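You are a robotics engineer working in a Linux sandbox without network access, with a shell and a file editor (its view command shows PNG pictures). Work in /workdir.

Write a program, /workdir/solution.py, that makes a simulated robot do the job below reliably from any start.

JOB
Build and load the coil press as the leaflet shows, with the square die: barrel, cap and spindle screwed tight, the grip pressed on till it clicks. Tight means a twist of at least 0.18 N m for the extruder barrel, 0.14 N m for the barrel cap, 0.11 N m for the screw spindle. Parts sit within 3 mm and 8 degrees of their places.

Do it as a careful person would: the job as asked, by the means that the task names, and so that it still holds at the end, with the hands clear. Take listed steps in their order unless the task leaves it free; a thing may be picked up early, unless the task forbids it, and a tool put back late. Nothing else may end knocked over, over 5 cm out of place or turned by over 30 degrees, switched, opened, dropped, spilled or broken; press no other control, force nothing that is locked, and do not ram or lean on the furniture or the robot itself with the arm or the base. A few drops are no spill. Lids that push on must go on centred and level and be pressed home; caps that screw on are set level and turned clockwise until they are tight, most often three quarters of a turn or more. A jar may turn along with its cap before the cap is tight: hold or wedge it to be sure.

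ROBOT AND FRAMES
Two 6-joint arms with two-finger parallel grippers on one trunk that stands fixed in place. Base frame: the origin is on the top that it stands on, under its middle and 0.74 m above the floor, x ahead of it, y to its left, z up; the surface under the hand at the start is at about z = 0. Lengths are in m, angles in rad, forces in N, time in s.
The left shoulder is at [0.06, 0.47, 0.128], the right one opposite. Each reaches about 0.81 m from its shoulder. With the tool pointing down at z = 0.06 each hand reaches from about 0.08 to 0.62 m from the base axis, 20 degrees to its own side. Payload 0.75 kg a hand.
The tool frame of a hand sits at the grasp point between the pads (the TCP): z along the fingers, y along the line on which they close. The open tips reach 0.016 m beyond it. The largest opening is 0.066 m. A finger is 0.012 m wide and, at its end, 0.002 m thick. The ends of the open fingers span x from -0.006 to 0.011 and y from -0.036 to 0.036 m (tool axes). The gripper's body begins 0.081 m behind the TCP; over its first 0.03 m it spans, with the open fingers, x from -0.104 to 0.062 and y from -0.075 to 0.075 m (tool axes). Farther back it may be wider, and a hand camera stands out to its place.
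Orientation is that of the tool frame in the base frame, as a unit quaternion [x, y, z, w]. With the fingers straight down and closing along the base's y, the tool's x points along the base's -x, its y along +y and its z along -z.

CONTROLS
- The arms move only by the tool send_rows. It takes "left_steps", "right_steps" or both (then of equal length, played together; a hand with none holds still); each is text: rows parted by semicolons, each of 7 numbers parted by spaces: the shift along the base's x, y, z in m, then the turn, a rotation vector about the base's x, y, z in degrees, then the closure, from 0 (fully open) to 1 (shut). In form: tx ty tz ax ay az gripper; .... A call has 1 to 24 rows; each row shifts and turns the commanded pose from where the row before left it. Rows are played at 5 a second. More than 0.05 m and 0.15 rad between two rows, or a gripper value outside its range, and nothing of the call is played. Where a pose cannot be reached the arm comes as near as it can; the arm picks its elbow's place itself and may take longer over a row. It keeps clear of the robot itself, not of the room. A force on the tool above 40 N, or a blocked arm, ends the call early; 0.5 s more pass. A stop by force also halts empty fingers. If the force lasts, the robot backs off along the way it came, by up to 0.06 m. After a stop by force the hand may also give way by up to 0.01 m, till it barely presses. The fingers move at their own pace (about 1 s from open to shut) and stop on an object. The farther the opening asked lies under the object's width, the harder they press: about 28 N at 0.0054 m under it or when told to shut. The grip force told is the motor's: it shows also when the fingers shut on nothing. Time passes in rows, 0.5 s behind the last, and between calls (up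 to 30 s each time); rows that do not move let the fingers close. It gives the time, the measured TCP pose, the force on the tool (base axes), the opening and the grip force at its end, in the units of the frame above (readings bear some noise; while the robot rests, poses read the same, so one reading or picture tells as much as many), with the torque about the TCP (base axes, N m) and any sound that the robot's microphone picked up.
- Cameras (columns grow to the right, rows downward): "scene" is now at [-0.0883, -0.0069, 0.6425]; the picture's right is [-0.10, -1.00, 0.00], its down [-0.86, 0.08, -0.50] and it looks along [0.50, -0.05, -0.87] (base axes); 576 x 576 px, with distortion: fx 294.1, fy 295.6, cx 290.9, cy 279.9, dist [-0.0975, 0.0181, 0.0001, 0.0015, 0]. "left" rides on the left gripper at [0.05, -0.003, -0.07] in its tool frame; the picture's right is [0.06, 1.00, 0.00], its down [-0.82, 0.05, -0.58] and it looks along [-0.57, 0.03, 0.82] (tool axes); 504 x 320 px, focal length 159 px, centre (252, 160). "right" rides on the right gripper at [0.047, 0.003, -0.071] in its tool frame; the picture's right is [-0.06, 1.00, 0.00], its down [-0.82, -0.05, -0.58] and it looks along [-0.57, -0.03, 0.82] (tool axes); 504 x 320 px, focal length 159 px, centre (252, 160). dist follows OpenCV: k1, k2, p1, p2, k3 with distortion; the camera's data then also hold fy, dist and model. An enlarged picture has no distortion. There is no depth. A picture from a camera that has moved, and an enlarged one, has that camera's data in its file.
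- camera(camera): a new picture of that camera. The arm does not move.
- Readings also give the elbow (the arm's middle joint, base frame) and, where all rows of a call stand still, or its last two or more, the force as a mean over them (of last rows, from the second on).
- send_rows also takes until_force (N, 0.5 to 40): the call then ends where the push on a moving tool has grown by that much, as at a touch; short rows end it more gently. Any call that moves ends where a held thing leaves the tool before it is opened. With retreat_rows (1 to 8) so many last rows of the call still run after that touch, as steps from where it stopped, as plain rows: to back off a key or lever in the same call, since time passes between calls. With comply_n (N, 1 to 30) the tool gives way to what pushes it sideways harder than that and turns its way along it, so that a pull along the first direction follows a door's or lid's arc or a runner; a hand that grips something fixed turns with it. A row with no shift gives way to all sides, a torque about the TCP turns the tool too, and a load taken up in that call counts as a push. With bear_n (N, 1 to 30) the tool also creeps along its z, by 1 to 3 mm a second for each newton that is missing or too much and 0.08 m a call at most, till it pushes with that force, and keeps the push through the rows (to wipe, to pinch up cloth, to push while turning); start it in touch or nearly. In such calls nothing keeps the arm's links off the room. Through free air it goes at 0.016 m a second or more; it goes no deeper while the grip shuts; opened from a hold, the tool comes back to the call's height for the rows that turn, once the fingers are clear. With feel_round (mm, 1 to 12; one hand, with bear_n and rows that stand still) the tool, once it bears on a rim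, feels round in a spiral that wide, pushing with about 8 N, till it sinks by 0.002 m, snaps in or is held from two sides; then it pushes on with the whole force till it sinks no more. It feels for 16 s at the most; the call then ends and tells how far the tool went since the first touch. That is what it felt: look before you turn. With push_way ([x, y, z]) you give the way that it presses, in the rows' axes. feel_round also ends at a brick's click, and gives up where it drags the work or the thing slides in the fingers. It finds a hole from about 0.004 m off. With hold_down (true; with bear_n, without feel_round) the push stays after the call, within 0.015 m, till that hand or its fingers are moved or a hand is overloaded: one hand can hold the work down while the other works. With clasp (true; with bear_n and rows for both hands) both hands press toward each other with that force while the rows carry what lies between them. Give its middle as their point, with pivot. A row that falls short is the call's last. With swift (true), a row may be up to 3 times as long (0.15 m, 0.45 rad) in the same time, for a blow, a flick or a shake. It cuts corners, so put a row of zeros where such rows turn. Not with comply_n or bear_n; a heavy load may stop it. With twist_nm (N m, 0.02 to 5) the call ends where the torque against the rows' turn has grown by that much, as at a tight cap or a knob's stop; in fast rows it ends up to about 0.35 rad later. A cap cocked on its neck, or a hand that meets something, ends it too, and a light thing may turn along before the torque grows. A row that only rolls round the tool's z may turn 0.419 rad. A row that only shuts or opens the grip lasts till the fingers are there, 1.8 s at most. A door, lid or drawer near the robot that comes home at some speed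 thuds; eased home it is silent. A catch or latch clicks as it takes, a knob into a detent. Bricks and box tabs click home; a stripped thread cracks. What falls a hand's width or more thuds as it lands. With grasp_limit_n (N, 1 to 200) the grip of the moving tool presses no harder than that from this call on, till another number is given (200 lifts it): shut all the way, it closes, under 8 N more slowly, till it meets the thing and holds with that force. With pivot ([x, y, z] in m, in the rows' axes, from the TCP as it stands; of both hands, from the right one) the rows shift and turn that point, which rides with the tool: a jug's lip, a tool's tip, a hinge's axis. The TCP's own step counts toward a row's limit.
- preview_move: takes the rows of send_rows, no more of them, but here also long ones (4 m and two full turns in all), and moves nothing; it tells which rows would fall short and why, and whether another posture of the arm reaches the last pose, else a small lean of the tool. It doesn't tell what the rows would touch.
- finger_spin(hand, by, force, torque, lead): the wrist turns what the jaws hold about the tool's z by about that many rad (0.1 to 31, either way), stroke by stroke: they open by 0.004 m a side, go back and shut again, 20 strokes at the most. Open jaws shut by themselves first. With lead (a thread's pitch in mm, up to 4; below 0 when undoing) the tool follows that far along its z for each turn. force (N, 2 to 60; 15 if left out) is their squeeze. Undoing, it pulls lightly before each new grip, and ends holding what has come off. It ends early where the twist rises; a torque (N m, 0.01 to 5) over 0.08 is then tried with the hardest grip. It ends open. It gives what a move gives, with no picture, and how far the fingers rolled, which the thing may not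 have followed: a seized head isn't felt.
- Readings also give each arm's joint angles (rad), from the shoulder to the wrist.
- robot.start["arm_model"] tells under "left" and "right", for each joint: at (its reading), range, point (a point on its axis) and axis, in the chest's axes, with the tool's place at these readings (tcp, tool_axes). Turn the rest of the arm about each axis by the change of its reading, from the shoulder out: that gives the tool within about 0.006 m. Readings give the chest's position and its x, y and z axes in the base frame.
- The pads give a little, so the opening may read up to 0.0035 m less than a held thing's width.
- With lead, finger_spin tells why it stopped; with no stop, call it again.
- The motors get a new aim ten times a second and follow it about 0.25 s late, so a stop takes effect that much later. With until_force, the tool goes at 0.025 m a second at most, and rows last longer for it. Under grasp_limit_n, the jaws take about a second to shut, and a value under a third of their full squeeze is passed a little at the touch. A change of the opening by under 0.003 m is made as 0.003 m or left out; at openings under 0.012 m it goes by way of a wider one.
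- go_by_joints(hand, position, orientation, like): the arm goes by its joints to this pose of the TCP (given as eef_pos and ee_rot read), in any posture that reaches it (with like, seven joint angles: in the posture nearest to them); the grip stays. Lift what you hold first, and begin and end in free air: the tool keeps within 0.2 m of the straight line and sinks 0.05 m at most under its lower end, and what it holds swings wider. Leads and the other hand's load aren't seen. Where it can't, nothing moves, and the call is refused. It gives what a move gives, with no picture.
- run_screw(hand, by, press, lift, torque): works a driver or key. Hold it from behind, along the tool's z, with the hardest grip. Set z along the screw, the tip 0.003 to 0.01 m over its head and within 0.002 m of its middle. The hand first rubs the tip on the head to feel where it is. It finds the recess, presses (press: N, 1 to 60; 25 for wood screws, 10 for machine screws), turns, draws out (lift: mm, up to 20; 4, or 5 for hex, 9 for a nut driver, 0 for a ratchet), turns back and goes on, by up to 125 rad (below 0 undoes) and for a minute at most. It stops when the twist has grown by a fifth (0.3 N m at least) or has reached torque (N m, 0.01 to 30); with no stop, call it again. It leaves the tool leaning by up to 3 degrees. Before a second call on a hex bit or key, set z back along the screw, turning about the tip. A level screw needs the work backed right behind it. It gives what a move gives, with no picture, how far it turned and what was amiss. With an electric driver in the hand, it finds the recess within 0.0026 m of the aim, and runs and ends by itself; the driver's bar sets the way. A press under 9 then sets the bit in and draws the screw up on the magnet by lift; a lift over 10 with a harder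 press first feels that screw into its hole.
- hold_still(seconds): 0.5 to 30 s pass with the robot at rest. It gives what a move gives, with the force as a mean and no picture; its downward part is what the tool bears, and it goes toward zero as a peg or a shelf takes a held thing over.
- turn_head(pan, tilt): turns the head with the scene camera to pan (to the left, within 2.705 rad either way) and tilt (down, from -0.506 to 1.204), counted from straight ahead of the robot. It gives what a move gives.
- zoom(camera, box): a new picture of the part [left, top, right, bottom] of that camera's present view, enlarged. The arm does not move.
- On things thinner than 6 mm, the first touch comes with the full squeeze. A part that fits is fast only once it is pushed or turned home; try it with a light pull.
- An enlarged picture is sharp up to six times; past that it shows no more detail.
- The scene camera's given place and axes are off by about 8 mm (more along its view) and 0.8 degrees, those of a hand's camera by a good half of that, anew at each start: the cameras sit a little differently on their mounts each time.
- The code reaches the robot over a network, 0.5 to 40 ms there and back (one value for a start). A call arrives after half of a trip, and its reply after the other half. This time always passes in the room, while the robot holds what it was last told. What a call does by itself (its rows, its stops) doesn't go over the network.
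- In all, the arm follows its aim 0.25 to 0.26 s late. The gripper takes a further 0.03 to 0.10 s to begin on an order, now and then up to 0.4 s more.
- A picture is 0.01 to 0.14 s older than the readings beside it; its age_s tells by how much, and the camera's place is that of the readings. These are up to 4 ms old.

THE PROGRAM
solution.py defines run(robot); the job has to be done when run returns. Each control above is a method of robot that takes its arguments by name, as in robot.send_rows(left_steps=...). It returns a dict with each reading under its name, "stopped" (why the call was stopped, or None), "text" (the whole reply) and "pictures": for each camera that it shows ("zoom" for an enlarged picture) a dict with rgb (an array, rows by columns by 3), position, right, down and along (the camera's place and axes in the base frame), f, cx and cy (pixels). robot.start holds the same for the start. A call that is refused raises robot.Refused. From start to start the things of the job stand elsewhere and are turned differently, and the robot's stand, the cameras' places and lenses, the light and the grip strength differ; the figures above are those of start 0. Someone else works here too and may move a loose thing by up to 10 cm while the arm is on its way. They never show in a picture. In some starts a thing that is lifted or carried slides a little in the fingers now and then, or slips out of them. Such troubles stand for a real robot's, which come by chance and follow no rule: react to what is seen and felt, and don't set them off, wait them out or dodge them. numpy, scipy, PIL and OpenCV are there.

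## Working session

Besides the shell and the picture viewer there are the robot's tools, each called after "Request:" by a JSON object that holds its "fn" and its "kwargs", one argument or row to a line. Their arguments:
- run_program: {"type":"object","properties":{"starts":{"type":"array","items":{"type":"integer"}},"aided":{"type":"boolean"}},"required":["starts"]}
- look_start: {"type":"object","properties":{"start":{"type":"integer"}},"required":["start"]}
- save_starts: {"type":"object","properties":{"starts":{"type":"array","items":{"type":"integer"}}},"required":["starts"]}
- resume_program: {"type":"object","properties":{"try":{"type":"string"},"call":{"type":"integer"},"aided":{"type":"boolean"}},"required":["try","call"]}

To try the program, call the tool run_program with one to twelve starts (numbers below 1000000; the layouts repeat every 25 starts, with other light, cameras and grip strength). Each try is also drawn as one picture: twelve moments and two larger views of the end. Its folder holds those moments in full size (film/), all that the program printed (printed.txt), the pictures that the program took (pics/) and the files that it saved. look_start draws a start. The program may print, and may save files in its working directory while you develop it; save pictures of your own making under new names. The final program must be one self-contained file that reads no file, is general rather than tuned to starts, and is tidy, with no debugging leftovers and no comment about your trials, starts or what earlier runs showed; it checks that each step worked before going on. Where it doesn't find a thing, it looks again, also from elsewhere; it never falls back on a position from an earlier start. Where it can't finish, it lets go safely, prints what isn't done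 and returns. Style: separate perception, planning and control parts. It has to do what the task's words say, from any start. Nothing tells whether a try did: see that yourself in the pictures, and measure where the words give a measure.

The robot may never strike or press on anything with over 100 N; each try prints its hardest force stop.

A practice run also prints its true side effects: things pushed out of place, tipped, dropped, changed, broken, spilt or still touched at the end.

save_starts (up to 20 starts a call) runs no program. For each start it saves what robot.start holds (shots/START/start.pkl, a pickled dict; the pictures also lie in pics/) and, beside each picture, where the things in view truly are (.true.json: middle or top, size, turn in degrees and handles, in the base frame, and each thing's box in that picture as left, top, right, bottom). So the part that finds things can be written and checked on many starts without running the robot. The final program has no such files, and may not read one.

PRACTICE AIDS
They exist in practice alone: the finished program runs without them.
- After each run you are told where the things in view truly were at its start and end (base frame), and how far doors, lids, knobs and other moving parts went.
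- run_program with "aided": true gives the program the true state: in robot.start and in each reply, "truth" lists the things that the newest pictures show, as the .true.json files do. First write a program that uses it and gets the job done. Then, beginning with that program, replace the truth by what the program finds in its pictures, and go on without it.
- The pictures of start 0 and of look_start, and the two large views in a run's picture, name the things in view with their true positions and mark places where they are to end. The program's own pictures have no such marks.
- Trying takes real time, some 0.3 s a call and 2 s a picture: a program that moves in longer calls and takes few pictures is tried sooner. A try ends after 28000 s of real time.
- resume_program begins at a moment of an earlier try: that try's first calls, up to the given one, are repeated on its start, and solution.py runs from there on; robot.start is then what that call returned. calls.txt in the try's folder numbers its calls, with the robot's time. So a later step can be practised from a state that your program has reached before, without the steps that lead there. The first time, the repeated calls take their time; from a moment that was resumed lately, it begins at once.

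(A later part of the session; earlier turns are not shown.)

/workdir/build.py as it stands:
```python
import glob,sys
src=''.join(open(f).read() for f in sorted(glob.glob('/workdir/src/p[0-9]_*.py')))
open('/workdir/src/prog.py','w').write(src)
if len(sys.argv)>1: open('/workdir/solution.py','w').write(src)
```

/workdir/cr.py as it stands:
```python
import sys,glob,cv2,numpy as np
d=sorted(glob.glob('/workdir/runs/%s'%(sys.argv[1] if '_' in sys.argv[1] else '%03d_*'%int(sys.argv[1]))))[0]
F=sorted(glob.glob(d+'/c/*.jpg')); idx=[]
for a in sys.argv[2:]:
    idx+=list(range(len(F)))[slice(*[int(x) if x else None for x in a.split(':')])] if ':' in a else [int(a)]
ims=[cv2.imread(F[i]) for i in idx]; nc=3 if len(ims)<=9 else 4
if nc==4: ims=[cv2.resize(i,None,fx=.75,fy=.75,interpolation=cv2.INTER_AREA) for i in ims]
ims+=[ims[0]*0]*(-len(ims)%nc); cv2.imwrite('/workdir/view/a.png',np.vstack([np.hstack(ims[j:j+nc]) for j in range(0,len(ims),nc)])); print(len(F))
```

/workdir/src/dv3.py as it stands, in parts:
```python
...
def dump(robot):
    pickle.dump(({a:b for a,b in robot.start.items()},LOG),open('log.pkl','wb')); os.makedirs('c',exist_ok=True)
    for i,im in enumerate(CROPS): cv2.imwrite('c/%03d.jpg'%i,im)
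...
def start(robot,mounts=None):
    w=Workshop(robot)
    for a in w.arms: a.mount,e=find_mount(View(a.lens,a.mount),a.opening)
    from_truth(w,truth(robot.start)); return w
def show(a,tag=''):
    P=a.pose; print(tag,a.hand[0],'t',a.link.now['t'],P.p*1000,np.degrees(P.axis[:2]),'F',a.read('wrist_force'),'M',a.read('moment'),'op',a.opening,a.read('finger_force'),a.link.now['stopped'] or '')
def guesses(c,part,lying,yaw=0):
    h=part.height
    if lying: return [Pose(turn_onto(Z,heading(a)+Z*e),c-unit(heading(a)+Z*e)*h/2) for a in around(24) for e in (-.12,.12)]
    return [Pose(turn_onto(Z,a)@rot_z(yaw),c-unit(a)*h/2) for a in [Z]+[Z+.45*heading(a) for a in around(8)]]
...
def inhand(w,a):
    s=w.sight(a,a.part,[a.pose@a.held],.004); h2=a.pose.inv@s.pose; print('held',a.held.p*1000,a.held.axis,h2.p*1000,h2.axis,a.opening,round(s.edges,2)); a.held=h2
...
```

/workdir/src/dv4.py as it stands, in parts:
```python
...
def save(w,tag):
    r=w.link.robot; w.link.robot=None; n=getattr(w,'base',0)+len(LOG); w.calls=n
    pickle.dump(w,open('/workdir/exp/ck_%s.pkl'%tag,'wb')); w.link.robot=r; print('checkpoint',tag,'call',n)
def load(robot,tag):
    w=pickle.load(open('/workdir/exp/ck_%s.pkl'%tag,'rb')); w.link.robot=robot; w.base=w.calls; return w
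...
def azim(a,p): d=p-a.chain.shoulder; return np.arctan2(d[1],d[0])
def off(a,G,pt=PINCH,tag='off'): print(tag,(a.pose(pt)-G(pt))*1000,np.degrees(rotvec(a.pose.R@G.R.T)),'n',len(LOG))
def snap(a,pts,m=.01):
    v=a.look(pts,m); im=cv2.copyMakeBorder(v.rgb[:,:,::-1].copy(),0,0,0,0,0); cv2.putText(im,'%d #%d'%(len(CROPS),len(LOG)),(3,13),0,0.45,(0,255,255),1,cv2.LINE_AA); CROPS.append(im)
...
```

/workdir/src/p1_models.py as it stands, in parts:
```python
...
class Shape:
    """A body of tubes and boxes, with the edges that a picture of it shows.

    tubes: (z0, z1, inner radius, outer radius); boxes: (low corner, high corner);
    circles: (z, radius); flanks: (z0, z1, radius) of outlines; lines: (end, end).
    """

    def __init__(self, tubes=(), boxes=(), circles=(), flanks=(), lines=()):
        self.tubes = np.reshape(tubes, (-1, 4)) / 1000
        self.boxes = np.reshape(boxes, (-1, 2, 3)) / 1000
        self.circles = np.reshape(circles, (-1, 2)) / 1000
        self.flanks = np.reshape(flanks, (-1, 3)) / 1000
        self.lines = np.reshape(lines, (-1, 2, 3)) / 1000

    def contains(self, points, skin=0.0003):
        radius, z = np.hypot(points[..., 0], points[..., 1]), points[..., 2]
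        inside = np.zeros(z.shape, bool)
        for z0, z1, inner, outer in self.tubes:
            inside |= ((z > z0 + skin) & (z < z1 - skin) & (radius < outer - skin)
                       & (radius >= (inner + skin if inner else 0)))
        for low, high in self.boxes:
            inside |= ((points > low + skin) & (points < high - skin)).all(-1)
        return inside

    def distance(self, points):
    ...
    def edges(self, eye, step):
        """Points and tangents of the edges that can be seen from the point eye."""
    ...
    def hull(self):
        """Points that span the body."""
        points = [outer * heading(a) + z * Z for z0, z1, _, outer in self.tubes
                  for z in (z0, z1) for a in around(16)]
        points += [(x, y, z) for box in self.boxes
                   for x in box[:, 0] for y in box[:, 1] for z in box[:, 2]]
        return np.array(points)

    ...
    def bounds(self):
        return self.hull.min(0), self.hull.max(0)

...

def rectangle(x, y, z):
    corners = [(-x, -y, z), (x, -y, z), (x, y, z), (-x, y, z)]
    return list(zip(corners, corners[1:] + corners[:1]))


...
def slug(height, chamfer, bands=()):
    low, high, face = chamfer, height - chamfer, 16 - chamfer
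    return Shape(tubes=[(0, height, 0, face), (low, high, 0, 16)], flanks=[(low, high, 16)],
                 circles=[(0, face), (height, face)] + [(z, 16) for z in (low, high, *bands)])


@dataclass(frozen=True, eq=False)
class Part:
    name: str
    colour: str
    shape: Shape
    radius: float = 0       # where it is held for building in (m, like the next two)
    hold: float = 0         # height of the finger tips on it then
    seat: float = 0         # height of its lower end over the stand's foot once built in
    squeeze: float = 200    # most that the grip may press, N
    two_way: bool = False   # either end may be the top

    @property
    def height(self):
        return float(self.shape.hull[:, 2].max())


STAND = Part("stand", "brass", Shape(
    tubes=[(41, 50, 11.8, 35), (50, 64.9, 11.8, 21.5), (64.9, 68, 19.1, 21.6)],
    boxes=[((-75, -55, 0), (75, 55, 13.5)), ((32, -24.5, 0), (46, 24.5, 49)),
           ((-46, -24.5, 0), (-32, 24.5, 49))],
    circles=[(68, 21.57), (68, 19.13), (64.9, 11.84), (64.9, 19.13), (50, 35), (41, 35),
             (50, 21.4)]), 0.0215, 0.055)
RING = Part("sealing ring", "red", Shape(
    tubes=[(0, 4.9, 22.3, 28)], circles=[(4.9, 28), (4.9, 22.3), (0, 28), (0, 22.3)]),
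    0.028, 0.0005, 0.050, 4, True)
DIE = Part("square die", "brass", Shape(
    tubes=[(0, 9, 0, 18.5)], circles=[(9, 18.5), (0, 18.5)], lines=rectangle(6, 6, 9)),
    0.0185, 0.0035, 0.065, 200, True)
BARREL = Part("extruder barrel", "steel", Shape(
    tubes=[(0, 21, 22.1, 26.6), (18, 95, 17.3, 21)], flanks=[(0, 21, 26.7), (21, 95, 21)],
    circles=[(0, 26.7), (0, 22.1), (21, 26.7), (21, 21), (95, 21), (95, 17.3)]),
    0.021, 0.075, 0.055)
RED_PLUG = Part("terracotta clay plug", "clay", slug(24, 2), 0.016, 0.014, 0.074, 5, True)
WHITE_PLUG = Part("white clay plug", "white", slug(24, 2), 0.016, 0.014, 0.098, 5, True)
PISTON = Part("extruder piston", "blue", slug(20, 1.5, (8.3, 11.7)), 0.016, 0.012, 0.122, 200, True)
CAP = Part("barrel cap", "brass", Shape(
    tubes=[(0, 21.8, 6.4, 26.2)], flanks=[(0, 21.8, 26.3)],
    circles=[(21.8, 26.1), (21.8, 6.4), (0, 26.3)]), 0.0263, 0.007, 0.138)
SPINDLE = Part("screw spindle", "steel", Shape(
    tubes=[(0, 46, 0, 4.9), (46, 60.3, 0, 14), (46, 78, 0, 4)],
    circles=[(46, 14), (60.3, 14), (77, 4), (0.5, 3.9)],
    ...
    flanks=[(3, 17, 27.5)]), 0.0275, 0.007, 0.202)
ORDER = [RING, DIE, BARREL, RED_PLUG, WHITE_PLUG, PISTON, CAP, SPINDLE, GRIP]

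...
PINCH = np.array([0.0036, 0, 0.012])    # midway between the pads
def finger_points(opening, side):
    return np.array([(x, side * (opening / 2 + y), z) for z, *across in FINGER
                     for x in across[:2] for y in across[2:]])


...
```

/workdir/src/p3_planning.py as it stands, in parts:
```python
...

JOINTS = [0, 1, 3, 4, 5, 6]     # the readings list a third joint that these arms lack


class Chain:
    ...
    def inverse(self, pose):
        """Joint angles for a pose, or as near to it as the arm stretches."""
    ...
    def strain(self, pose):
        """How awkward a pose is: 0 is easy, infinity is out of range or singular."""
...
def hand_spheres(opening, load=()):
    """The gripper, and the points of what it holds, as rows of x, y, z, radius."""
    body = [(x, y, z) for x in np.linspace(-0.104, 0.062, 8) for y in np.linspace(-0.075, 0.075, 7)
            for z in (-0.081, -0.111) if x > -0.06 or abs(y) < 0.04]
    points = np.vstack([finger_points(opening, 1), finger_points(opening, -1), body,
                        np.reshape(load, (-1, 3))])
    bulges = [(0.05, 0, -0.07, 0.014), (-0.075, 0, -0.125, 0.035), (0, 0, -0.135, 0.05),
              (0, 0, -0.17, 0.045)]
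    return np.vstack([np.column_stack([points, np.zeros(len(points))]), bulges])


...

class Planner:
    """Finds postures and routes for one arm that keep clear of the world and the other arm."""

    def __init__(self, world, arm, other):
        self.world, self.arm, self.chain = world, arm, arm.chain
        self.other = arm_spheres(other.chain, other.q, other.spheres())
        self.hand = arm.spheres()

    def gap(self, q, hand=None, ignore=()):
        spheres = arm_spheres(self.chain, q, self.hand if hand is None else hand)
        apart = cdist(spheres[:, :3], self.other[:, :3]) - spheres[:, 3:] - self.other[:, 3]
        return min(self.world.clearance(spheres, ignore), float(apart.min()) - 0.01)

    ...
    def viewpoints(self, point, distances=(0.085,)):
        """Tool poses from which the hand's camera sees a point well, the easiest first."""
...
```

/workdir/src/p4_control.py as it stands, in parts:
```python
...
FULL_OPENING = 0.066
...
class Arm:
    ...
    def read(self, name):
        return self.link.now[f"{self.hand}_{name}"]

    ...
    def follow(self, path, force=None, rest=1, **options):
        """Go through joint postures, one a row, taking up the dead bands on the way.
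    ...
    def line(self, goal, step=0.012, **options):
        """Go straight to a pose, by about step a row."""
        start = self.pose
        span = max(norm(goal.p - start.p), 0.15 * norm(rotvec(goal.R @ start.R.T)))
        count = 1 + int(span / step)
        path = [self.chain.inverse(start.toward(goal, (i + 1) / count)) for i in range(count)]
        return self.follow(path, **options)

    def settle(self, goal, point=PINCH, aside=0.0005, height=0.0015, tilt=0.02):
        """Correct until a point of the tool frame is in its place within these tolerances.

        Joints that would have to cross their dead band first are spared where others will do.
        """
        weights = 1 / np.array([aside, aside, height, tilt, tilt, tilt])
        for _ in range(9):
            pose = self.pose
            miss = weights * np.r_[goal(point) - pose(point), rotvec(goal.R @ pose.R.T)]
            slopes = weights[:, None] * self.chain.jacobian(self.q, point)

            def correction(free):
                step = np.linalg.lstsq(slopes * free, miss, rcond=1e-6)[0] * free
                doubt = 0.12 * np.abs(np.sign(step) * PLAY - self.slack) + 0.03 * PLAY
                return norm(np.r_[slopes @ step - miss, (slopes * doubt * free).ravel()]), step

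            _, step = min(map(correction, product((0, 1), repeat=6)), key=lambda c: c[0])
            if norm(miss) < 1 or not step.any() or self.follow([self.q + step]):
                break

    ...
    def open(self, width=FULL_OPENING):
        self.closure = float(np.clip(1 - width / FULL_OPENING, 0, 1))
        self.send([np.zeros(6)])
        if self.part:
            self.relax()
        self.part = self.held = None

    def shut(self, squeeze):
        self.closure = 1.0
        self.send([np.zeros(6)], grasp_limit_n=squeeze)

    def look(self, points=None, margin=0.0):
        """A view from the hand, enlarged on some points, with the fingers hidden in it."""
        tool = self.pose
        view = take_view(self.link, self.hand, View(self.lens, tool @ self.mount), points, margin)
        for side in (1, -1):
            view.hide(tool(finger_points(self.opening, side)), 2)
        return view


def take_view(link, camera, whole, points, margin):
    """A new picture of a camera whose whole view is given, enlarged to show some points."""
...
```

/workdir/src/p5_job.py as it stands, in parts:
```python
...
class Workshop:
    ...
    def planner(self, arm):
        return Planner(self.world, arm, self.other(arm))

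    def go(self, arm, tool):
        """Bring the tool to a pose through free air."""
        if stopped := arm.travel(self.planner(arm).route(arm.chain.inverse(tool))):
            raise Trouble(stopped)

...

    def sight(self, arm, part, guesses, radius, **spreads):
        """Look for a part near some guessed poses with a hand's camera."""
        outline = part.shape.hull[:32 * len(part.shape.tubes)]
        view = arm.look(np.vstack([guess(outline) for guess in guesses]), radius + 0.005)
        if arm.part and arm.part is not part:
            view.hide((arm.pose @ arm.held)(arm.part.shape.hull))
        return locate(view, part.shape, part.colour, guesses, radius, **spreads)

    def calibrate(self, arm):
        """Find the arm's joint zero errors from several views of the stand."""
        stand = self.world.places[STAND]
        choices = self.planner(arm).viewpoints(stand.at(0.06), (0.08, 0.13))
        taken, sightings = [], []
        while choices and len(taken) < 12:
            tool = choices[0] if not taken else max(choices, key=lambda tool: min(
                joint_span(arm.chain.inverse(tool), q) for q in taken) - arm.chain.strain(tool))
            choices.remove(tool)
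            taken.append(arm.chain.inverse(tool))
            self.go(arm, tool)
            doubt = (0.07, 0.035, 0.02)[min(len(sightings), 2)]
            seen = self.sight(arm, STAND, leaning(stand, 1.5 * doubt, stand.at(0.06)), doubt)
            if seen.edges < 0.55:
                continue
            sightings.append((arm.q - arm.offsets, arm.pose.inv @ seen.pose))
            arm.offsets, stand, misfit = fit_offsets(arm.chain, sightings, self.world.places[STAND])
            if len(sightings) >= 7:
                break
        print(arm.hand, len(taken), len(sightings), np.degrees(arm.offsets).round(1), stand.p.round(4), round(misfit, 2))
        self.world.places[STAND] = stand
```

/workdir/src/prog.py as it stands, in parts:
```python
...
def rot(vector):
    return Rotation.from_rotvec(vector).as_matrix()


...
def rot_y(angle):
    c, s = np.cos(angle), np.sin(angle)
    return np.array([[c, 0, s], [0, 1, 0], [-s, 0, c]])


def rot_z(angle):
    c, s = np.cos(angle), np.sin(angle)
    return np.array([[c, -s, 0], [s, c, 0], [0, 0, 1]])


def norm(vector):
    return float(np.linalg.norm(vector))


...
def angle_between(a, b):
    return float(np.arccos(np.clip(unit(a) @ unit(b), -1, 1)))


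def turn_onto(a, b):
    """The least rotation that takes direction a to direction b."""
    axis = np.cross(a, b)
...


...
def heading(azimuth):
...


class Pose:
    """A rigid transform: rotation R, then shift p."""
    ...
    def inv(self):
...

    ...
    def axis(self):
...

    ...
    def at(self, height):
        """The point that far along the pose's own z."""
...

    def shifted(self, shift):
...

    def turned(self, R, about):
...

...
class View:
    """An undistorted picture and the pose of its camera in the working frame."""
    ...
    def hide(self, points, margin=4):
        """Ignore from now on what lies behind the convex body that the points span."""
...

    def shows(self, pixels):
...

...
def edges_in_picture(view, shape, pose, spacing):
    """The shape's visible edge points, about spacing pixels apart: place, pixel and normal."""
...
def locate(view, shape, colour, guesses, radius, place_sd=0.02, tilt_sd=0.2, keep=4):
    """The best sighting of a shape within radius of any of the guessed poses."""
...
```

View /workdir/view/a.png

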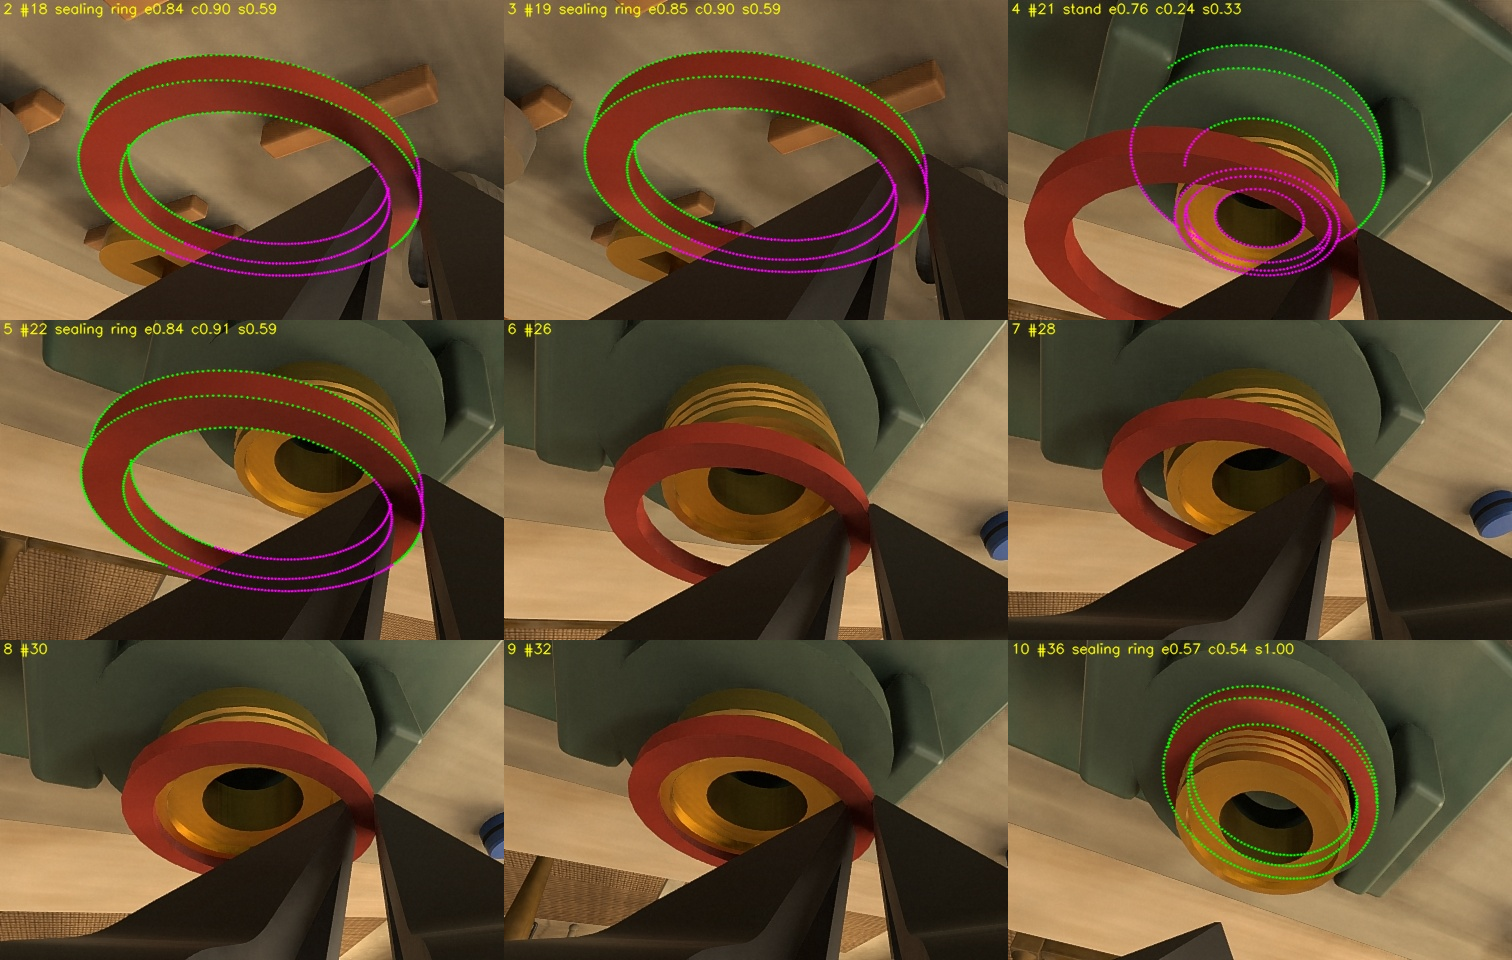

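```bash
cd /workdir
python3 - <<'E'
import re
p='src/p1_models.py'; s=open(p).read()
s=s.replace('''    circles: (z, radius); flanks: (z0, z1, radius) of outlines; lines: (end, end).
    """

    def __init__(self, tubes=(), boxes=(), circles=(), flanks=(), lines=()):
''','''    circles: (z, radius); flanks: (z0, z1, radius) of outlines; lines: (end, end);
    screen: another shape in the same frame that may hide these edges.
    """

    def __init__(self, tubes=(), boxes=(), circles=(), flanks=(), lines=(), screen=None):
        self.screen = screen
''')
s=s.replace('''            inside |= ((points > low + skin) & (points < high - skin)).all(-1)
        return inside
''','''            inside |= ((points > low + skin) & (points < high - skin)).all(-1)
        return inside | self.screen.contains(points) if self.screen else inside
''')
s=s.replace('''def rectangle(x, y, z):''','''def stacked(layers, screens=()):
    """One shape out of (shape, height in m) pairs on a common axis, screened by further ones."""
    def gather(name, upward):
        return 1000 * np.concatenate([getattr(shape, name) + height * np.array(upward)
                                      for shape, height in layers])

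    return Shape(gather("tubes", (1, 1, 0, 0)), gather("boxes", Z), gather("circles", (1, 0)),
                 gather("flanks", (1, 1, 0)), gather("lines", Z),
                 stacked(screens) if screens else None)


def rectangle(x, y, z):''')
a=s.index('@dataclass(frozen=True, eq=False)'); b=s.index('ORDER = [')
s=s[:a]+'''@dataclass(frozen=True, eq=False)
class Part:
    name: str
    colour: str
    shape: Shape
    width: float = 0        # between the fingers when it is held (m, like the next three)
    hold: float = 0         # height of the finger tips on it then
    entry: float = 0        # height over the stand's foot at which its lower end enters
    seat: float = 0         # the same once it is built in
    squeeze: float = 200    # most that the grip may press, N
    twist: float = 0        # what counts as tight if it is screwed on, N m
    two_way: bool = False   # either end may be the top

    @property
    def height(self):
        return float(self.shape.bounds[1][2])

    def middle(self, pose):
        return pose.at(self.height / 2)


STAND = Part("stand", "brass", Shape(
    tubes=[(41, 50, 11.8, 35), (50, 64.9, 11.8, 21.5), (64.9, 68, 19.1, 21.6)],
    boxes=[((-75, -55, 0), (75, 55, 13.5)), ((32, -24.5, 0), (46, 24.5, 49)),
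           ((-46, -24.5, 0), (-32, 24.5, 49))],
    circles=[(68, 21.57), (68, 19.13), (64.9, 11.84), (64.9, 19.13), (50, 35), (41, 35),
             (50, 21.4)]))
RING = Part("sealing ring", "red", Shape(
    tubes=[(0, 4.9, 22.3, 28)], circles=[(4.9, 28), (4.9, 22.3), (0, 28), (0, 22.3)]),
    0.0057, 0.001, 0.068, 0.050, squeeze=20, two_way=True)
DIE = Part("square die", "brass", Shape(
    tubes=[(0, 9, 0, 18.5)], circles=[(9, 18.5), (0, 18.5)], lines=rectangle(6.7, 6.7, 9)),
    0.037, 0.0035, 0.068, 0.065, two_way=True)
BARREL = Part("extruder barrel", "steel", Shape(
    tubes=[(0, 21, 22.1, 26.6), (18, 95, 17.3, 21)], flanks=[(0, 21, 26.7), (21, 95, 21)],
    circles=[(0, 26.7), (0, 22.1), (21, 26.7), (21, 21), (95, 21), (95, 17.3)]),
    0.042, 0.042, 0.068, 0.055, twist=0.18)
RED_PLUG = Part("terracotta clay plug", "clay", slug(24, 2),
                0.032, 0.009, 0.150, 0.074, squeeze=4, two_way=True)
WHITE_PLUG = Part("white clay plug", "white", slug(24, 2),
                  0.032, 0.009, 0.150, 0.098, squeeze=4, two_way=True)
PISTON = Part("extruder piston", "blue", slug(20, 1.5, (8.3, 11.7)),
              0.032, 0.008, 0.150, 0.122, two_way=True)
CAP = Part("barrel cap", "brass", Shape(
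    tubes=[(0, 21.8, 6.4, 26.2)], flanks=[(0, 21.8, 26.3)],
    circles=[(21.8, 26.1), (21.8, 6.4), (0, 26.3)]),
    0.0526, 0.007, 0.150, 0.138, twist=0.14)
SPINDLE = Part("screw spindle", "steel", Shape(
    tubes=[(0, 46, 0, 4.9), (46, 60.3, 0, 14), (46, 78, 0, 4)],
    circles=[(46, 14), (60.3, 14), (77, 4), (0.5, 3.9)],
    flanks=[(2, 46, 4.9), (46, 60.3, 14), (60.3, 76, 4)]),
    0.028, 0.048, 0.160, 0.142, twist=0.11)
GRIP = Part("black hand grip", "black", Shape(
    tubes=[(0, 17, 0, 27.5), (0, 20, 0, 25)], circles=[(20, 24.95), (3, 27.5)],
    flanks=[(3, 17, 27.5)]), 0.055, 0.006, 0.220, 0.202)
'''+s[b:]
open(p,'w').write(s)

p='src/p3_planning.py'; s=open(p).read()
s=s.replace('''    points = np.vstack([finger_points(opening, 1), finger_points(opening, -1), body,
                        np.reshape(load, (-1, 3))])
    bulges = [(0.05, 0, -0.07, 0.014), (-0.075, 0, -0.125, 0.035), (0, 0, -0.135, 0.05),
              (0, 0, -0.17, 0.045)]
    return np.vstack([np.column_stack([points, np.zeros(len(points))]), bulges])''','''    points = np.vstack([finger_points(opening, 1), finger_points(opening, -1),
                        np.reshape(load, (-1, 3))])
    bulges = [(0.05, 0, -0.07, 0.017), (-0.075, 0, -0.125, 0.035), (0, 0, -0.135, 0.05),
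              (0, 0, -0.17, 0.045)]
    return np.vstack([np.column_stack([points, np.zeros(len(points))]),
                      np.column_stack([body, np.full(len(body), 0.003)]), bulges])''')
s=s.replace('''class Planner:
''','''def grasp(part, azimuth, lean, side=1):
    """A tool pose in a part's frame, leaning from its axis; the ring is taken by its wall."""
    height = part.hold + 0.005 * abs(np.sin(lean)) + 0.004 * np.cos(lean)
    wall = side * 0.02515 * Y * (part is RING)
    return Pose(rot_z(azimuth) @ rot_y(np.pi - lean), height * Z) @ Pose(p=wall - PINCH)


def grasps(part, pose):
    """Ways to take a part from above: its pose, seen from either end, and a grasp of that."""
    ends = [pose, pose @ Pose(rot_y(np.pi), part.height * Z)][:1 + part.two_way]
    leans = np.radians([-65, -50, -35, -20, 0, 15, 24, 32, 40, 48, 56, 66, 78, 90])
    for end in ends:
        downhill = np.arctan2(-end.R[2, 1], -end.R[2, 0])
        for azimuth, lean, side in product(around(24, downhill), leans,
                                           (1, -1)[:1 + (part is RING)]):
            way = grasp(part, azimuth, lean, side)
            tool = end @ way
            if tool.axis[2] < -0.55 and abs(tool.R[2, 1]) < 0.4:
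                yield end, way


def approach_width(part):
    return min(part.width + 0.02, FULL_OPENING)


@dataclass
class Carry:
    """A way to bring a part from one pose to another in one grasp."""
    cost: float
    source: Pose
    grasp: Pose
    target: Pose


class Planner:
''')
s+='''
    def has_room(self, part, tool, margin=0.003):
        """Whether the open hand can come straight down to a part at this tool pose."""
        hand = hand_spheres(approach_width(part))
        return all(self.chain.strain(tool.shifted(up * Z)) < np.inf
                   and self.gap(self.chain.inverse(tool.shifted(up * Z)), hand, [part]) > margin
                   for up in (0, 0.02, HOVER))

    def carry(self, part, source, targets, turn=0.0):
        """The easiest way to take a part to one of the targets and turn it there, or None."""
        picks = []
        for end, way in grasps(part, source):
            tool = end @ way
            cost = (self.chain.strain(tool) + 1.5 * abs(tool.R[2, 1])
                    + 0.4 * angle_between(tool.axis, -Z) + 0.5 * max(way.R[2, 0], 0))
            if cost < np.inf:
                picks.append((cost, end, way))
        best, known = None, {}

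        def setting(target, way):
            tool = target @ way
            key = tuple(np.round(np.r_[100 * tool.p, 20 * tool.R[:, :2].ravel()]))
            if key not in known:
                tools = [tool.turned(rot_z(-angle), target.p) for angle in {0, turn / 2, turn}]
                cost = max(map(self.chain.strain, tools)) + 0.3 * angle_between(tool.axis, -Z)
                fits = cost < np.inf and all(self.has_room(part, pose.shifted(0.004 * Z))
                                             for pose in tools)
                known[key] = cost if fits else np.inf
            return known[key]

        for cost, end, way in sorted(picks, key=lambda pick: pick[0]):
            if best and cost + 0.2 > best.cost:
                break
            if self.has_room(part, end @ way):
                for target in targets(way):
                    total = cost + 1.5 * setting(target, way)
                    if total < (best.cost if best else np.inf):
                        best = Carry(total, end, way, target)
        return best
'''
s=s.replace('''JOINTS = [0, 1, 3, 4, 5, 6]     # the readings list a third joint that these arms lack
''','''JOINTS = [0, 1, 3, 4, 5, 6]     # the readings list a third joint that these arms lack
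HOVER = 0.04                    # height from which the hand comes down on a thing
''')
open(p,'w').write(s)

p='src/p4_control.py'; s=open(p).read()
s=s.replace('''    def settle(self''','''    def swing(self, start, centre, angle, sink=0.0, step=0.1, **options):
        """Turn from a pose about the vertical through a point, sinking by so much."""
        shares = np.linspace(0, 1, 2 + int(abs(angle) / step))[1:]
        poses = [start.turned(rot_z(s * angle), centre).shifted(-s * sink * Z) for s in shares]
        return self.follow([self.chain.inverse(pose) for pose in poses], **options)

    def settle(self''')
s=s.replace('''    def look(self, points=None, margin=0.0):
        """A view from the hand, enlarged on some points, with the fingers hidden in it."""
        tool = self.pose
        view = take_view(self.link, self.hand, View(self.lens, tool @ self.mount), points, margin)
        for side in (1, -1):
            view.hide(tool(finger_points(self.opening, side)), 2)
        return view
''','''    def outlook(self, tool):
        """The geometry of the hand's whole view at a tool pose."""
        return View(self.lens, tool @ self.mount)

    def mask(self, view, tool, load=True):
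        """Hide the fingers in a view, and what they hold."""
        for side in (1, -1):
            view.hide(tool(finger_points(self.opening, side)), 2)
        for z0, z1, _, outer in self.part.shape.tubes if load and self.part else ():
            view.hide((tool @ self.held)([outer * heading(a) + z * Z
                                          for a in around(16) for z in (z0, z1)]))
        return view

    def look(self, points=None, margin=0.0, load=True):
        """A new view from the hand, enlarged on some points."""
        view = take_view(self.link, self.hand, self.outlook(self.pose), points, margin)
        return self.mask(view, self.pose, load)
''')
open(p,'w').write(s)

p='src/p5_job.py'; s=open(p).read()
a=s.index('    def sight('); b=s.index('    def calibrate(')
s=s[:a]+'''    def sight(self, arm, part, guesses, radius, shape=None, **spreads):
        """Look for a part near some guessed poses with a hand's camera."""
        shape = shape or part.shape
        outline = shape.hull[:32 * len(shape.tubes)]
        view = arm.look(np.vstack([guess(outline) for guess in guesses]), radius + 0.005,
                        arm.part is not part)
        return locate(view, shape, part.colour, guesses, radius, **spreads)

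'''+s[b:]
open(p,'w').write(s)
E
cat > src/dv5.py <<'E'
"""Mechanics experiments with the carry planner."""
from dv4 import *
def attitudes(part,c,yaw=0):
    g=guesses(c,part,False,yaw) if part not in (BARREL,SPINDLE) else []
    return g+(guesses(c,part,True) if part not in (RING,DIE,CAP,GRIP) else [])
def find2(w,a,part,c=None):
    p=w.world.places[part]; c=part.middle(p) if c is None else np.array(c); w.go(a,w.planner(a).viewpoints(c,(.085,.13,.18))[0]); a.open()
    s=w.sight(a,part,attitudes(part,c,p.yaw),.03); w.world.places[part]=s.pose; print(part.name,s.pose.p*1000,s.pose.axis,round(s.edges,2)); return s.pose
def upright(a,p,yaws=None):
    def f(way):
        if yaws is not None: return [Pose(rot_z(y),p) for y in yaws]
        az=np.arctan2(-way.R[0,1],way.R[1,1])
        return [Pose(rot_z(azim(a,p)+s-az),p) for s in np.radians([0,20,-20,35,-35,50,-50,70,-70,180,150,-150])]
    return f
def pick(w,a,part,c):
    tool=c.source@c.grasp; a.open(approach_width(part)); w.go(a,tool.shifted(Z*HOVER))
    p=w.sight(a,part,[c.source],.006).pose; m0=part.middle(c.source); m=part.middle(p); ax=Z if p.axis[2]>.995 else p.axis
    p=c.source.turned(turn_onto(c.source.axis,ax),m0).shifted(m-m0); print('refine',(m-m0)*1000,p.axis); G=p@c.grasp
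    a.line(G.shifted(Z*.003)); a.settle(G,aside=.0012,height=.0012); off(a,G)
    a.shut(part.squeeze); show(a,'shut'); a.held=a.pose.inv@p; a.part=part; del w.world.places[part]
    a.line(a.pose.shifted(Z*HOVER)); inhand(w,a)
def target_shape(w,drawn):
    built=[STAND]+w.world.built; return stacked([(p.shape,p.seat) for p in drawn],[(p.shape,p.seat) for p in built if p not in drawn])
def aim(a,T):
    """tool pose holding the part upright at T.p with the tool heading as planned"""
    P=T@a.held.inv; return P
def peek2(w,a,G,drawn,top):
    S=w.world.places[STAND]; sh=target_shape(w,drawn); pl=w.planner(a); best=None; y=G.R[:,1]; f=np.cross(y,Z)
    for side,back,up in product((0,.03,-.03,.06,-.06),(0,.03,.06,-.03),(.02,.045)):
        t=G.shifted(side*y-back*f+up*Z)
        if a.chain.strain(t)==np.inf or pl.gap(a.chain.inverse(t))<.008: continue
        v=a.mask(a.outlook(t),t); W,u,_=edges_in_picture(v,sh,S,3); near=W[:,2]>S.p[2]+top-.005
        sc=v.shows(u).mean()+v.shows(u[near]).mean()-5*norm(t.p-G.p)
        if not best or sc>best[0]: best=sc,t,(side,back,up)
    w.go(a,best[1]); s=w.sight(a,drawn[-1],[S],.008,sh,tilt_sd=.005); S2=Pose(S.R,s.pose.at(top)-Z*top); print('peek',best[2],(S2.p-S.p)*1000,round(s.edges,2),round(s.shown,2))
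    w.world.places[STAND]=S2; return S2
def taz(t): return np.arctan2(-t.R[0,1],t.R[1,1])
def over2(a,S,z,az):
    R=turn_onto(a.held.axis,Z); R=rot_z(az-np.arctan2(-R[0,1],R[1,1]))@R
    return Pose(R,S.at(z)-R@a.held.p)
def check(w,a,part,zs,yaw=0,**k):
    S=w.world.places[STAND]; sh=stacked([(part.shape,0)],[(p.shape,p.seat-zs[0]) for p in [STAND]+w.world.built if p is not part])
    s=w.sight(a,part,[Pose(rot_z(yaw),S.at(z)) for z in zs],0,sh,**k); r=S.inv@s.pose; print('rel',r.p*1000,r.axis,np.degrees(r.yaw).round(1),round(s.edges,2)); w.world.places[part]=s.pose; return s.pose
def txt(a): return [l for l in a.link.now['text'].split('\n') if not l.startswith(('left','right','chest','head','t:'))]
E
cat > solution.py <<'E'
import sys; sys.path.insert(0,'/workdir/src')
from dv5 import *
def run(robot):
    try:
        w=load(robot,'ring0'); A,a=w.arms; w.world.built=[RING]
        find2(w,a,BARREL,[.456,-.24,.037])
        p=find2(w,a,DIE); S=w.world.places[STAND]; t0=time.time()
        c=w.planner(a).carry(DIE,p,upright(a,S.at(DIE.entry),around(4,S.yaw))); print('plan',time.time()-t0,c.cost,c.grasp.axis,(c.source@c.grasp).axis,(c.target@c.grasp).axis)
        pick(w,a,DIE,c); G=c.target@c.grasp; S=peek2(w,a,G,[STAND],.068); inhand(w,a); save(w,'dieheld')
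        T=Pose(c.target.R,S.at(.068)); G=aim(a,T); y=G.R[:,1]; ax=np.cross(Z,y); pt=np.array([S.at(.068)])
        def P(z,d,t): return G.turned(rot(ax*t),T.p).shifted(Z*z+y*d)
        g=P(.008,-.002,.15); a.line(g,.006); a.settle(g,a.held.p,.0006,.002); off(a,g,a.held.p)
        g=P(.0,-.002,.15); a.line(g,.002); off(a,g,a.held.p); snap(a,pt,.03)
        g=P(-.001,.003,.15); a.line(g,.001,force=-2*Z); off(a,g,a.held.p); snap(a,pt,.03)
        g=P(-.003,.001,0); a.line(g,.002,force=-4*Z); off(a,g,a.held.p); snap(a,pt,.03); show(a)
        a.open(.05); a.line(a.pose.shifted(Z*.03)); check(w,a,DIE,[.065,.068],T.yaw); w.world.built.append(DIE); save(w,'die0')
    finally: dump(robot)
E
python3 build.py
```

```text
(no output)
```

Request:
{"fn": "resume_program", "kwargs": {
  "try": "025_start0",
  "call": 58
}}

```text
start 0: the program ran to its end; ended at 161 s after 41 calls; force stops 0; side effects: none; picture: runs/026_start0/film.png
truly, at the start (base frame, m): extruder stand middle [0.53, -0.075, 0.046], turned 90.0 degrees; sealing ring middle [0.49, -0.345, 0.023], turned 90.0 degrees; square die middle [0.58, -0.295, 0.023], turned 90.0 degrees; terracotta clay plug middle [0.366, 0.052, 0.018], turned -136.0 degrees; white clay plug middle [0.351, 0.12, 0.016], turned 93.0 degrees; extruder piston middle [0.573, 0.119, 0.022], turned -99.0 degrees; extruder barrel middle [0.436, -0.255, 0.037], turned -52.0 degrees; barrel cap middle [0.395, -0.042, 0.023], turned 157.0 degrees; screw spindle middle [0.446, 0.288, 0.012], turned 10.0 degrees; black hand grip middle [0.549, 0.27, 0.021], turned 152.0 degrees; coil press leaflet middle [0.207, -0.02, 0.133], turned 91.0 degrees; coil press ware board middle [0.51, -0.075, 0.02], turned 90.0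 degrees; strap die middle [0.58, -0.225, 0.023], turned 90.0 degrees; teal t-shirt middle [0.382, 0.415, 0.035], its own corners (two of the hem, then the upper outer ends) [[0.462, 0.409, 0.002], [0.383, 0.389, 0.001], [0.364, 0.513, 0.001], [0.442, 0.342, 0.003]], the middle of its top edge [0.289, 0.467, 0.002], 18% lying open; round die middle [0.58, -0.365, 0.023], turned 90.0 degrees; blue towel middle [0.323, -0.541, 0.019], its own corners [[0.266, -0.623, 0.001], [0.216, -0.476, 0.002], [0.312, -0.466, 0.029], [0.437, -0.581, 0.001]], 25% lying open
truly, at the end (base frame, m): extruder stand middle [0.53, -0.075, 0.046], turned 90.0 degrees; sealing ring middle [0.529, -0.074, 0.065], turned 58.0 degrees; square die middle [0.53, -0.076, 0.082], turned 90.0 degrees; terracotta clay plug middle [0.366, 0.052, 0.018], turned -136.0 degrees; white clay plug middle [0.351, 0.12, 0.016], turned 93.0 degrees; extruder piston middle [0.573, 0.119, 0.022], turned -99.0 degrees; extruder barrel middle [0.456, -0.24, 0.037], turned 30.0 degrees; barrel cap middle [0.395, -0.042, 0.023], turned 157.0 degrees; screw spindle middle [0.446, 0.288, 0.012], turned 10.0 degrees; black hand grip middle [0.549, 0.27, 0.021], turned 152.0 degrees; coil press ware board middle [0.51, -0.075, 0.02], turned 90.0 degrees; strap die middle [0.58, -0.225, 0.023], turned 90.0 degrees; round die middle [0.58, -0.365, 0.023], turned 90.0 degrees; teal t-shirt middle [0.382, 0.415, 0.035], its own corners (two of the hem, then the upper outer ends) [[0.462, 0.409, 0.002], [0.383, 0.389, 0.001], [0.364, 0.513, 0.001], [0.442, 0.342, 0.003]], the middle of its top edge [0.289, 0.467, 0.002], 18% lying open; coil press leaflet middle [0.207, -0.02, 0.133], turned 91.0 degrees; folded teal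 t-shirt middle [0.545, 0.668, 0.031], turned 91.0 degrees
extruder barrel [ 429.05 -202.06   45.38] [ 0.55 -0.83 -0.13] 0.7
square die [ 579.54 -295.7    21.4 ] [-0.01  0.01  1.  ] 0.82
plan 0.22765874862670898 0.6252216293285003 [ 0.39 -0.36 -0.85] [ 0.37  0.38 -0.85] [ 0.36  0.39 -0.85]
refine [-1.09  0.35 -0.17] [ 0. -0.  1.]
off [0.57 0.3  0.61] [-0.49  0.36  0.28] n 16
shut r t 133.0 [ 577.02 -296.93   43.62] [20.32 21.95] F [-8.3, -2.4, 4.0] M [-0.08, 0.21, 0.14] op 0.0359 27.6 
held [ 9.87  0.07 20.21] [-0.52  0.   -0.85] [ 9.39 -0.24 19.9 ] [-0.53  0.   -0.85] 0.0359 0.81
peek (0.06, 0, 0.02) [-0.72 -0.05  0.16] 0.8 1.0
held [ 9.39 -0.24 19.9 ] [-0.53  0.   -0.85] [ 9.39 -0.28 19.96] [-0.53  0.   -0.85] 0.0359 0.82
checkpoint dieheld call 80
off [-0.82 -0.2  -2.82] [-0.67  0.39 -0.34] n 32
off [-0.06  0.2   0.57] [-0.06  0.09  0.19] n 33
off [ 3.07 -2.78  0.8 ] [ 0.01 -0.23 -0.46] n 35
off [ 0.84 -0.74  0.38] [-0.27 -0.25 -0.19] n 37
 r t 158.3 [526.74 -77.75 101.52] [20.68 22.15] F [-11.0, -8.6, 2.7] M [0.18, -0.42, -0.02] op 0.0359 27.7 
rel [ 0.02  0.17 65.31] [ 0.01 -0.    1.  ] 1.8 0.7
checkpoint die0 call 99
```

```bash
cd /workdir; cat >> src/dv5.py <<'E'
def tw(a,tag=''):
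    P=a.pose; M=np.array(a.read('moment')); H=P@a.held if a.held else P; S=a.S
    print(tag,'az %.0f'%np.degrees(taz(P)),'foot',(H.p-S.p)*1000,'F',np.round(a.read('wrist_force')),'Mroll %.2f Mz %.2f'%(M@P.axis,M[2]),'op %.1f %.0f'%(a.opening*1000,a.read('finger_force')),a.link.now['stopped'] or '',txt(a) if txt(a) else '')
E
cat > solution.py <<'E'
import sys; sys.path.insert(0,'/workdir/src')
from dv5 import *
def run(robot):
    try:
        w=load(robot,'die0'); A,a=w.arms
        p=find2(w,a,BARREL); S=w.world.places[STAND]; t0=time.time()
        c=w.planner(a).carry(BARREL,p,upright(a,S.at(BARREL.entry)),1.0); print('plan',time.time()-t0,c.cost,c.grasp.axis,(c.source@c.grasp).axis,(c.target@c.grasp).axis)
        pick(w,a,BARREL,c); G=c.target@c.grasp; S=peek2(w,a,G,[STAND],.068); inhand(w,a); a.S=S; az=taz(G)
        g=over2(a,S,.078,az); a.line(g.shifted(Z*.01)); inhand(w,a); save(w,'barrelheld')
        g=over2(a,S,.076,az); a.line(g,.006); a.settle(g,a.held.p,.0005,.002); tw(a,'over'); pt=np.array([S.at(.068)]); snap(a,pt,.04)
        g=over2(a,S,.060,az); a.line(g,.002,force=-3*Z); tw(a,'down'); snap(a,pt,.04); save(w,'barreldown')
        g=over2(a,S,(a.pose@a.held).p[2]-S.p[2],az)
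        for i in range(4):
            a.swing(g,S.p,-.25,.0002,force=-3*Z); g=g.turned(rot_z(-.25),S.p); tw(a,'turn')
        snap(a,pt,.04); a.open(.056); check(w,a,BARREL,[.06,.064,.068]); save(w,'barrel1')
    finally: dump(robot)
E
python3 build.py
```

```text
(no output)
```

Request:
{"fn": "resume_program", "kwargs": {
  "try": "026_start0",
  "call": 99
}}

```text
start 0: the program ran to its end; ended at 207 s after 37 calls; force stops 0; side effects: none; picture: runs/027_start0/film.png
truly, at the start (base frame, m): extruder stand middle [0.53, -0.075, 0.046], turned 90.0 degrees; sealing ring middle [0.49, -0.345, 0.023], turned 90.0 degrees; square die middle [0.58, -0.295, 0.023], turned 90.0 degrees; terracotta clay plug middle [0.366, 0.052, 0.018], turned -136.0 degrees; white clay plug middle [0.351, 0.12, 0.016], turned 93.0 degrees; extruder piston middle [0.573, 0.119, 0.022], turned -99.0 degrees; extruder barrel middle [0.436, -0.255, 0.037], turned -52.0 degrees; barrel cap middle [0.395, -0.042, 0.023], turned 157.0 degrees; screw spindle middle [0.446, 0.288, 0.012], turned 10.0 degrees; black hand grip middle [0.549, 0.27, 0.021], turned 152.0 degrees; coil press leaflet middle [0.207, -0.02, 0.133], turned 91.0 degrees; coil press ware board middle [0.51, -0.075, 0.02], turned 90.0 degrees; strap die middle [0.58, -0.225, 0.023], turned 90.0 degrees; teal t-shirt middle [0.382, 0.415, 0.035], its own corners (two of the hem, then the upper outer ends) [[0.462, 0.409, 0.002], [0.383, 0.389, 0.001], [0.364, 0.513, 0.001], [0.442, 0.342, 0.003]], the middle of its top edge [0.289, 0.467, 0.002], 18% lying open; round die middle [0.58, -0.365, 0.023], turned 90.0 degrees; blue towel middle [0.323, -0.541, 0.019], its own corners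 [[0.266, -0.623, 0.001], [0.216, -0.476, 0.002], [0.312, -0.466, 0.029], [0.437, -0.581, 0.001]], 25% lying open
truly, at the end (base frame, m): extruder stand middle [0.53, -0.075, 0.046], turned 90.0 degrees; sealing ring middle [0.529, -0.074, 0.065], turned 58.0 degrees; terracotta clay plug middle [0.366, 0.052, 0.018], turned -136.0 degrees; white clay plug middle [0.351, 0.12, 0.016], turned 93.0 degrees; extruder piston middle [0.573, 0.119, 0.022], turned -99.0 degrees; extruder barrel middle [0.53, -0.075, 0.122], turned 125.0 degrees; barrel cap middle [0.395, -0.042, 0.023], turned 157.0 degrees; screw spindle middle [0.446, 0.288, 0.012], turned 10.0 degrees; black hand grip middle [0.549, 0.27, 0.021], turned 152.0 degrees; coil press ware board middle [0.51, -0.075, 0.02], turned 90.0 degrees; strap die middle [0.58, -0.225, 0.023], turned 90.0 degrees; teal t-shirt middle [0.382, 0.415, 0.035], its own corners (two of the hem, then the upper outer ends) [[0.462, 0.409, 0.002], [0.383, 0.389, 0.001], [0.364, 0.513, 0.001], [0.442, 0.342, 0.003]], the middle of its top edge [0.289, 0.467, 0.002], 18% lying open; coil press leaflet middle [0.207, -0.02, 0.133], turned 91.0 degrees; folded teal t-shirt middle [0.545, 0.668, 0.031], turned 91.0 degrees; folded teal t-shirt middle [0.537, 0.663, 0.01], turned 89.0 degrees
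extruder barrel [ 429.06 -202.17   43.55] [ 0.55 -0.83 -0.11] 0.73
plan 0.3100712299346924 1.3275051141490297 [ 0.37 -0.65 -0.67] [-0.41  0.62 -0.67] [ 0.37  0.64 -0.67]
refine [-0.78  2.29  2.26] [ 0.54 -0.84 -0.08]
off [ 0.17  0.33 -0.54] [-0.18  0.06  0.29] n 8
shut r t 176.2 [ 460.89 -249.05   44.61] [-22.78  34.73] F [4.6, -1.5, 6.3] M [-0.04, 0.18, 0.22] op 0.0414 27.5 
held [40.66  0.36 42.89] [-0.74 -0.01 -0.67] [40.71  0.18 42.85] [-0.75 -0.01 -0.66] 0.0414 0.64
peek (-0.06, 0.03, 0.02) [0.27 0.89 0.17] 0.69 0.7
held [40.71  0.18 42.85] [-0.75 -0.01 -0.66] [39.55  0.09 40.28] [-0.76 -0.01 -0.65] 0.0414 0.59
held [39.55  0.09 40.28] [-0.76 -0.01 -0.65] [39.43  0.09 40.46] [-0.75 -0.   -0.66] 0.0414 0.63
checkpoint barrelheld call 116
over az 60 foot [ 0.41 -0.11 75.  ] F [-0. -0.  0.] Mroll 0.02 Mz 0.21 op 41.4 28  
down az 59 foot [ 1.77  0.7  69.28] F [ 5.  3. 11.] Mroll 0.04 Mz 0.22 op 41.4 28  
checkpoint barreldown call 129
turn az 45 foot [-1.51 -0.8  64.42] F [13.  9.  0.] Mroll 0.16 Mz 0.10 op 41.4 28  
turn az 30 foot [-1.73 -0.25 64.53] F [-5. -8. -3.] Mroll 0.34 Mz 0.18 op 41.4 28  
turn az 16 foot [-1.47  0.28 64.66] F [ -8. -12.  -4.] Mroll 0.42 Mz 0.26 op 41.4 27  
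turn az 1 foot [-1.59  0.77 64.62] F [ -9. -16.  -4.] Mroll 0.31 Mz 0.32 op 41.4 28  
rel [ 0.37  3.13 64.49] [-0.   -0.04  1.  ] -90.0 0.66
checkpoint barrel1 call 136
```

```bash
cd /workdir; python3 cr.py 27 0:
```

```text
10
```

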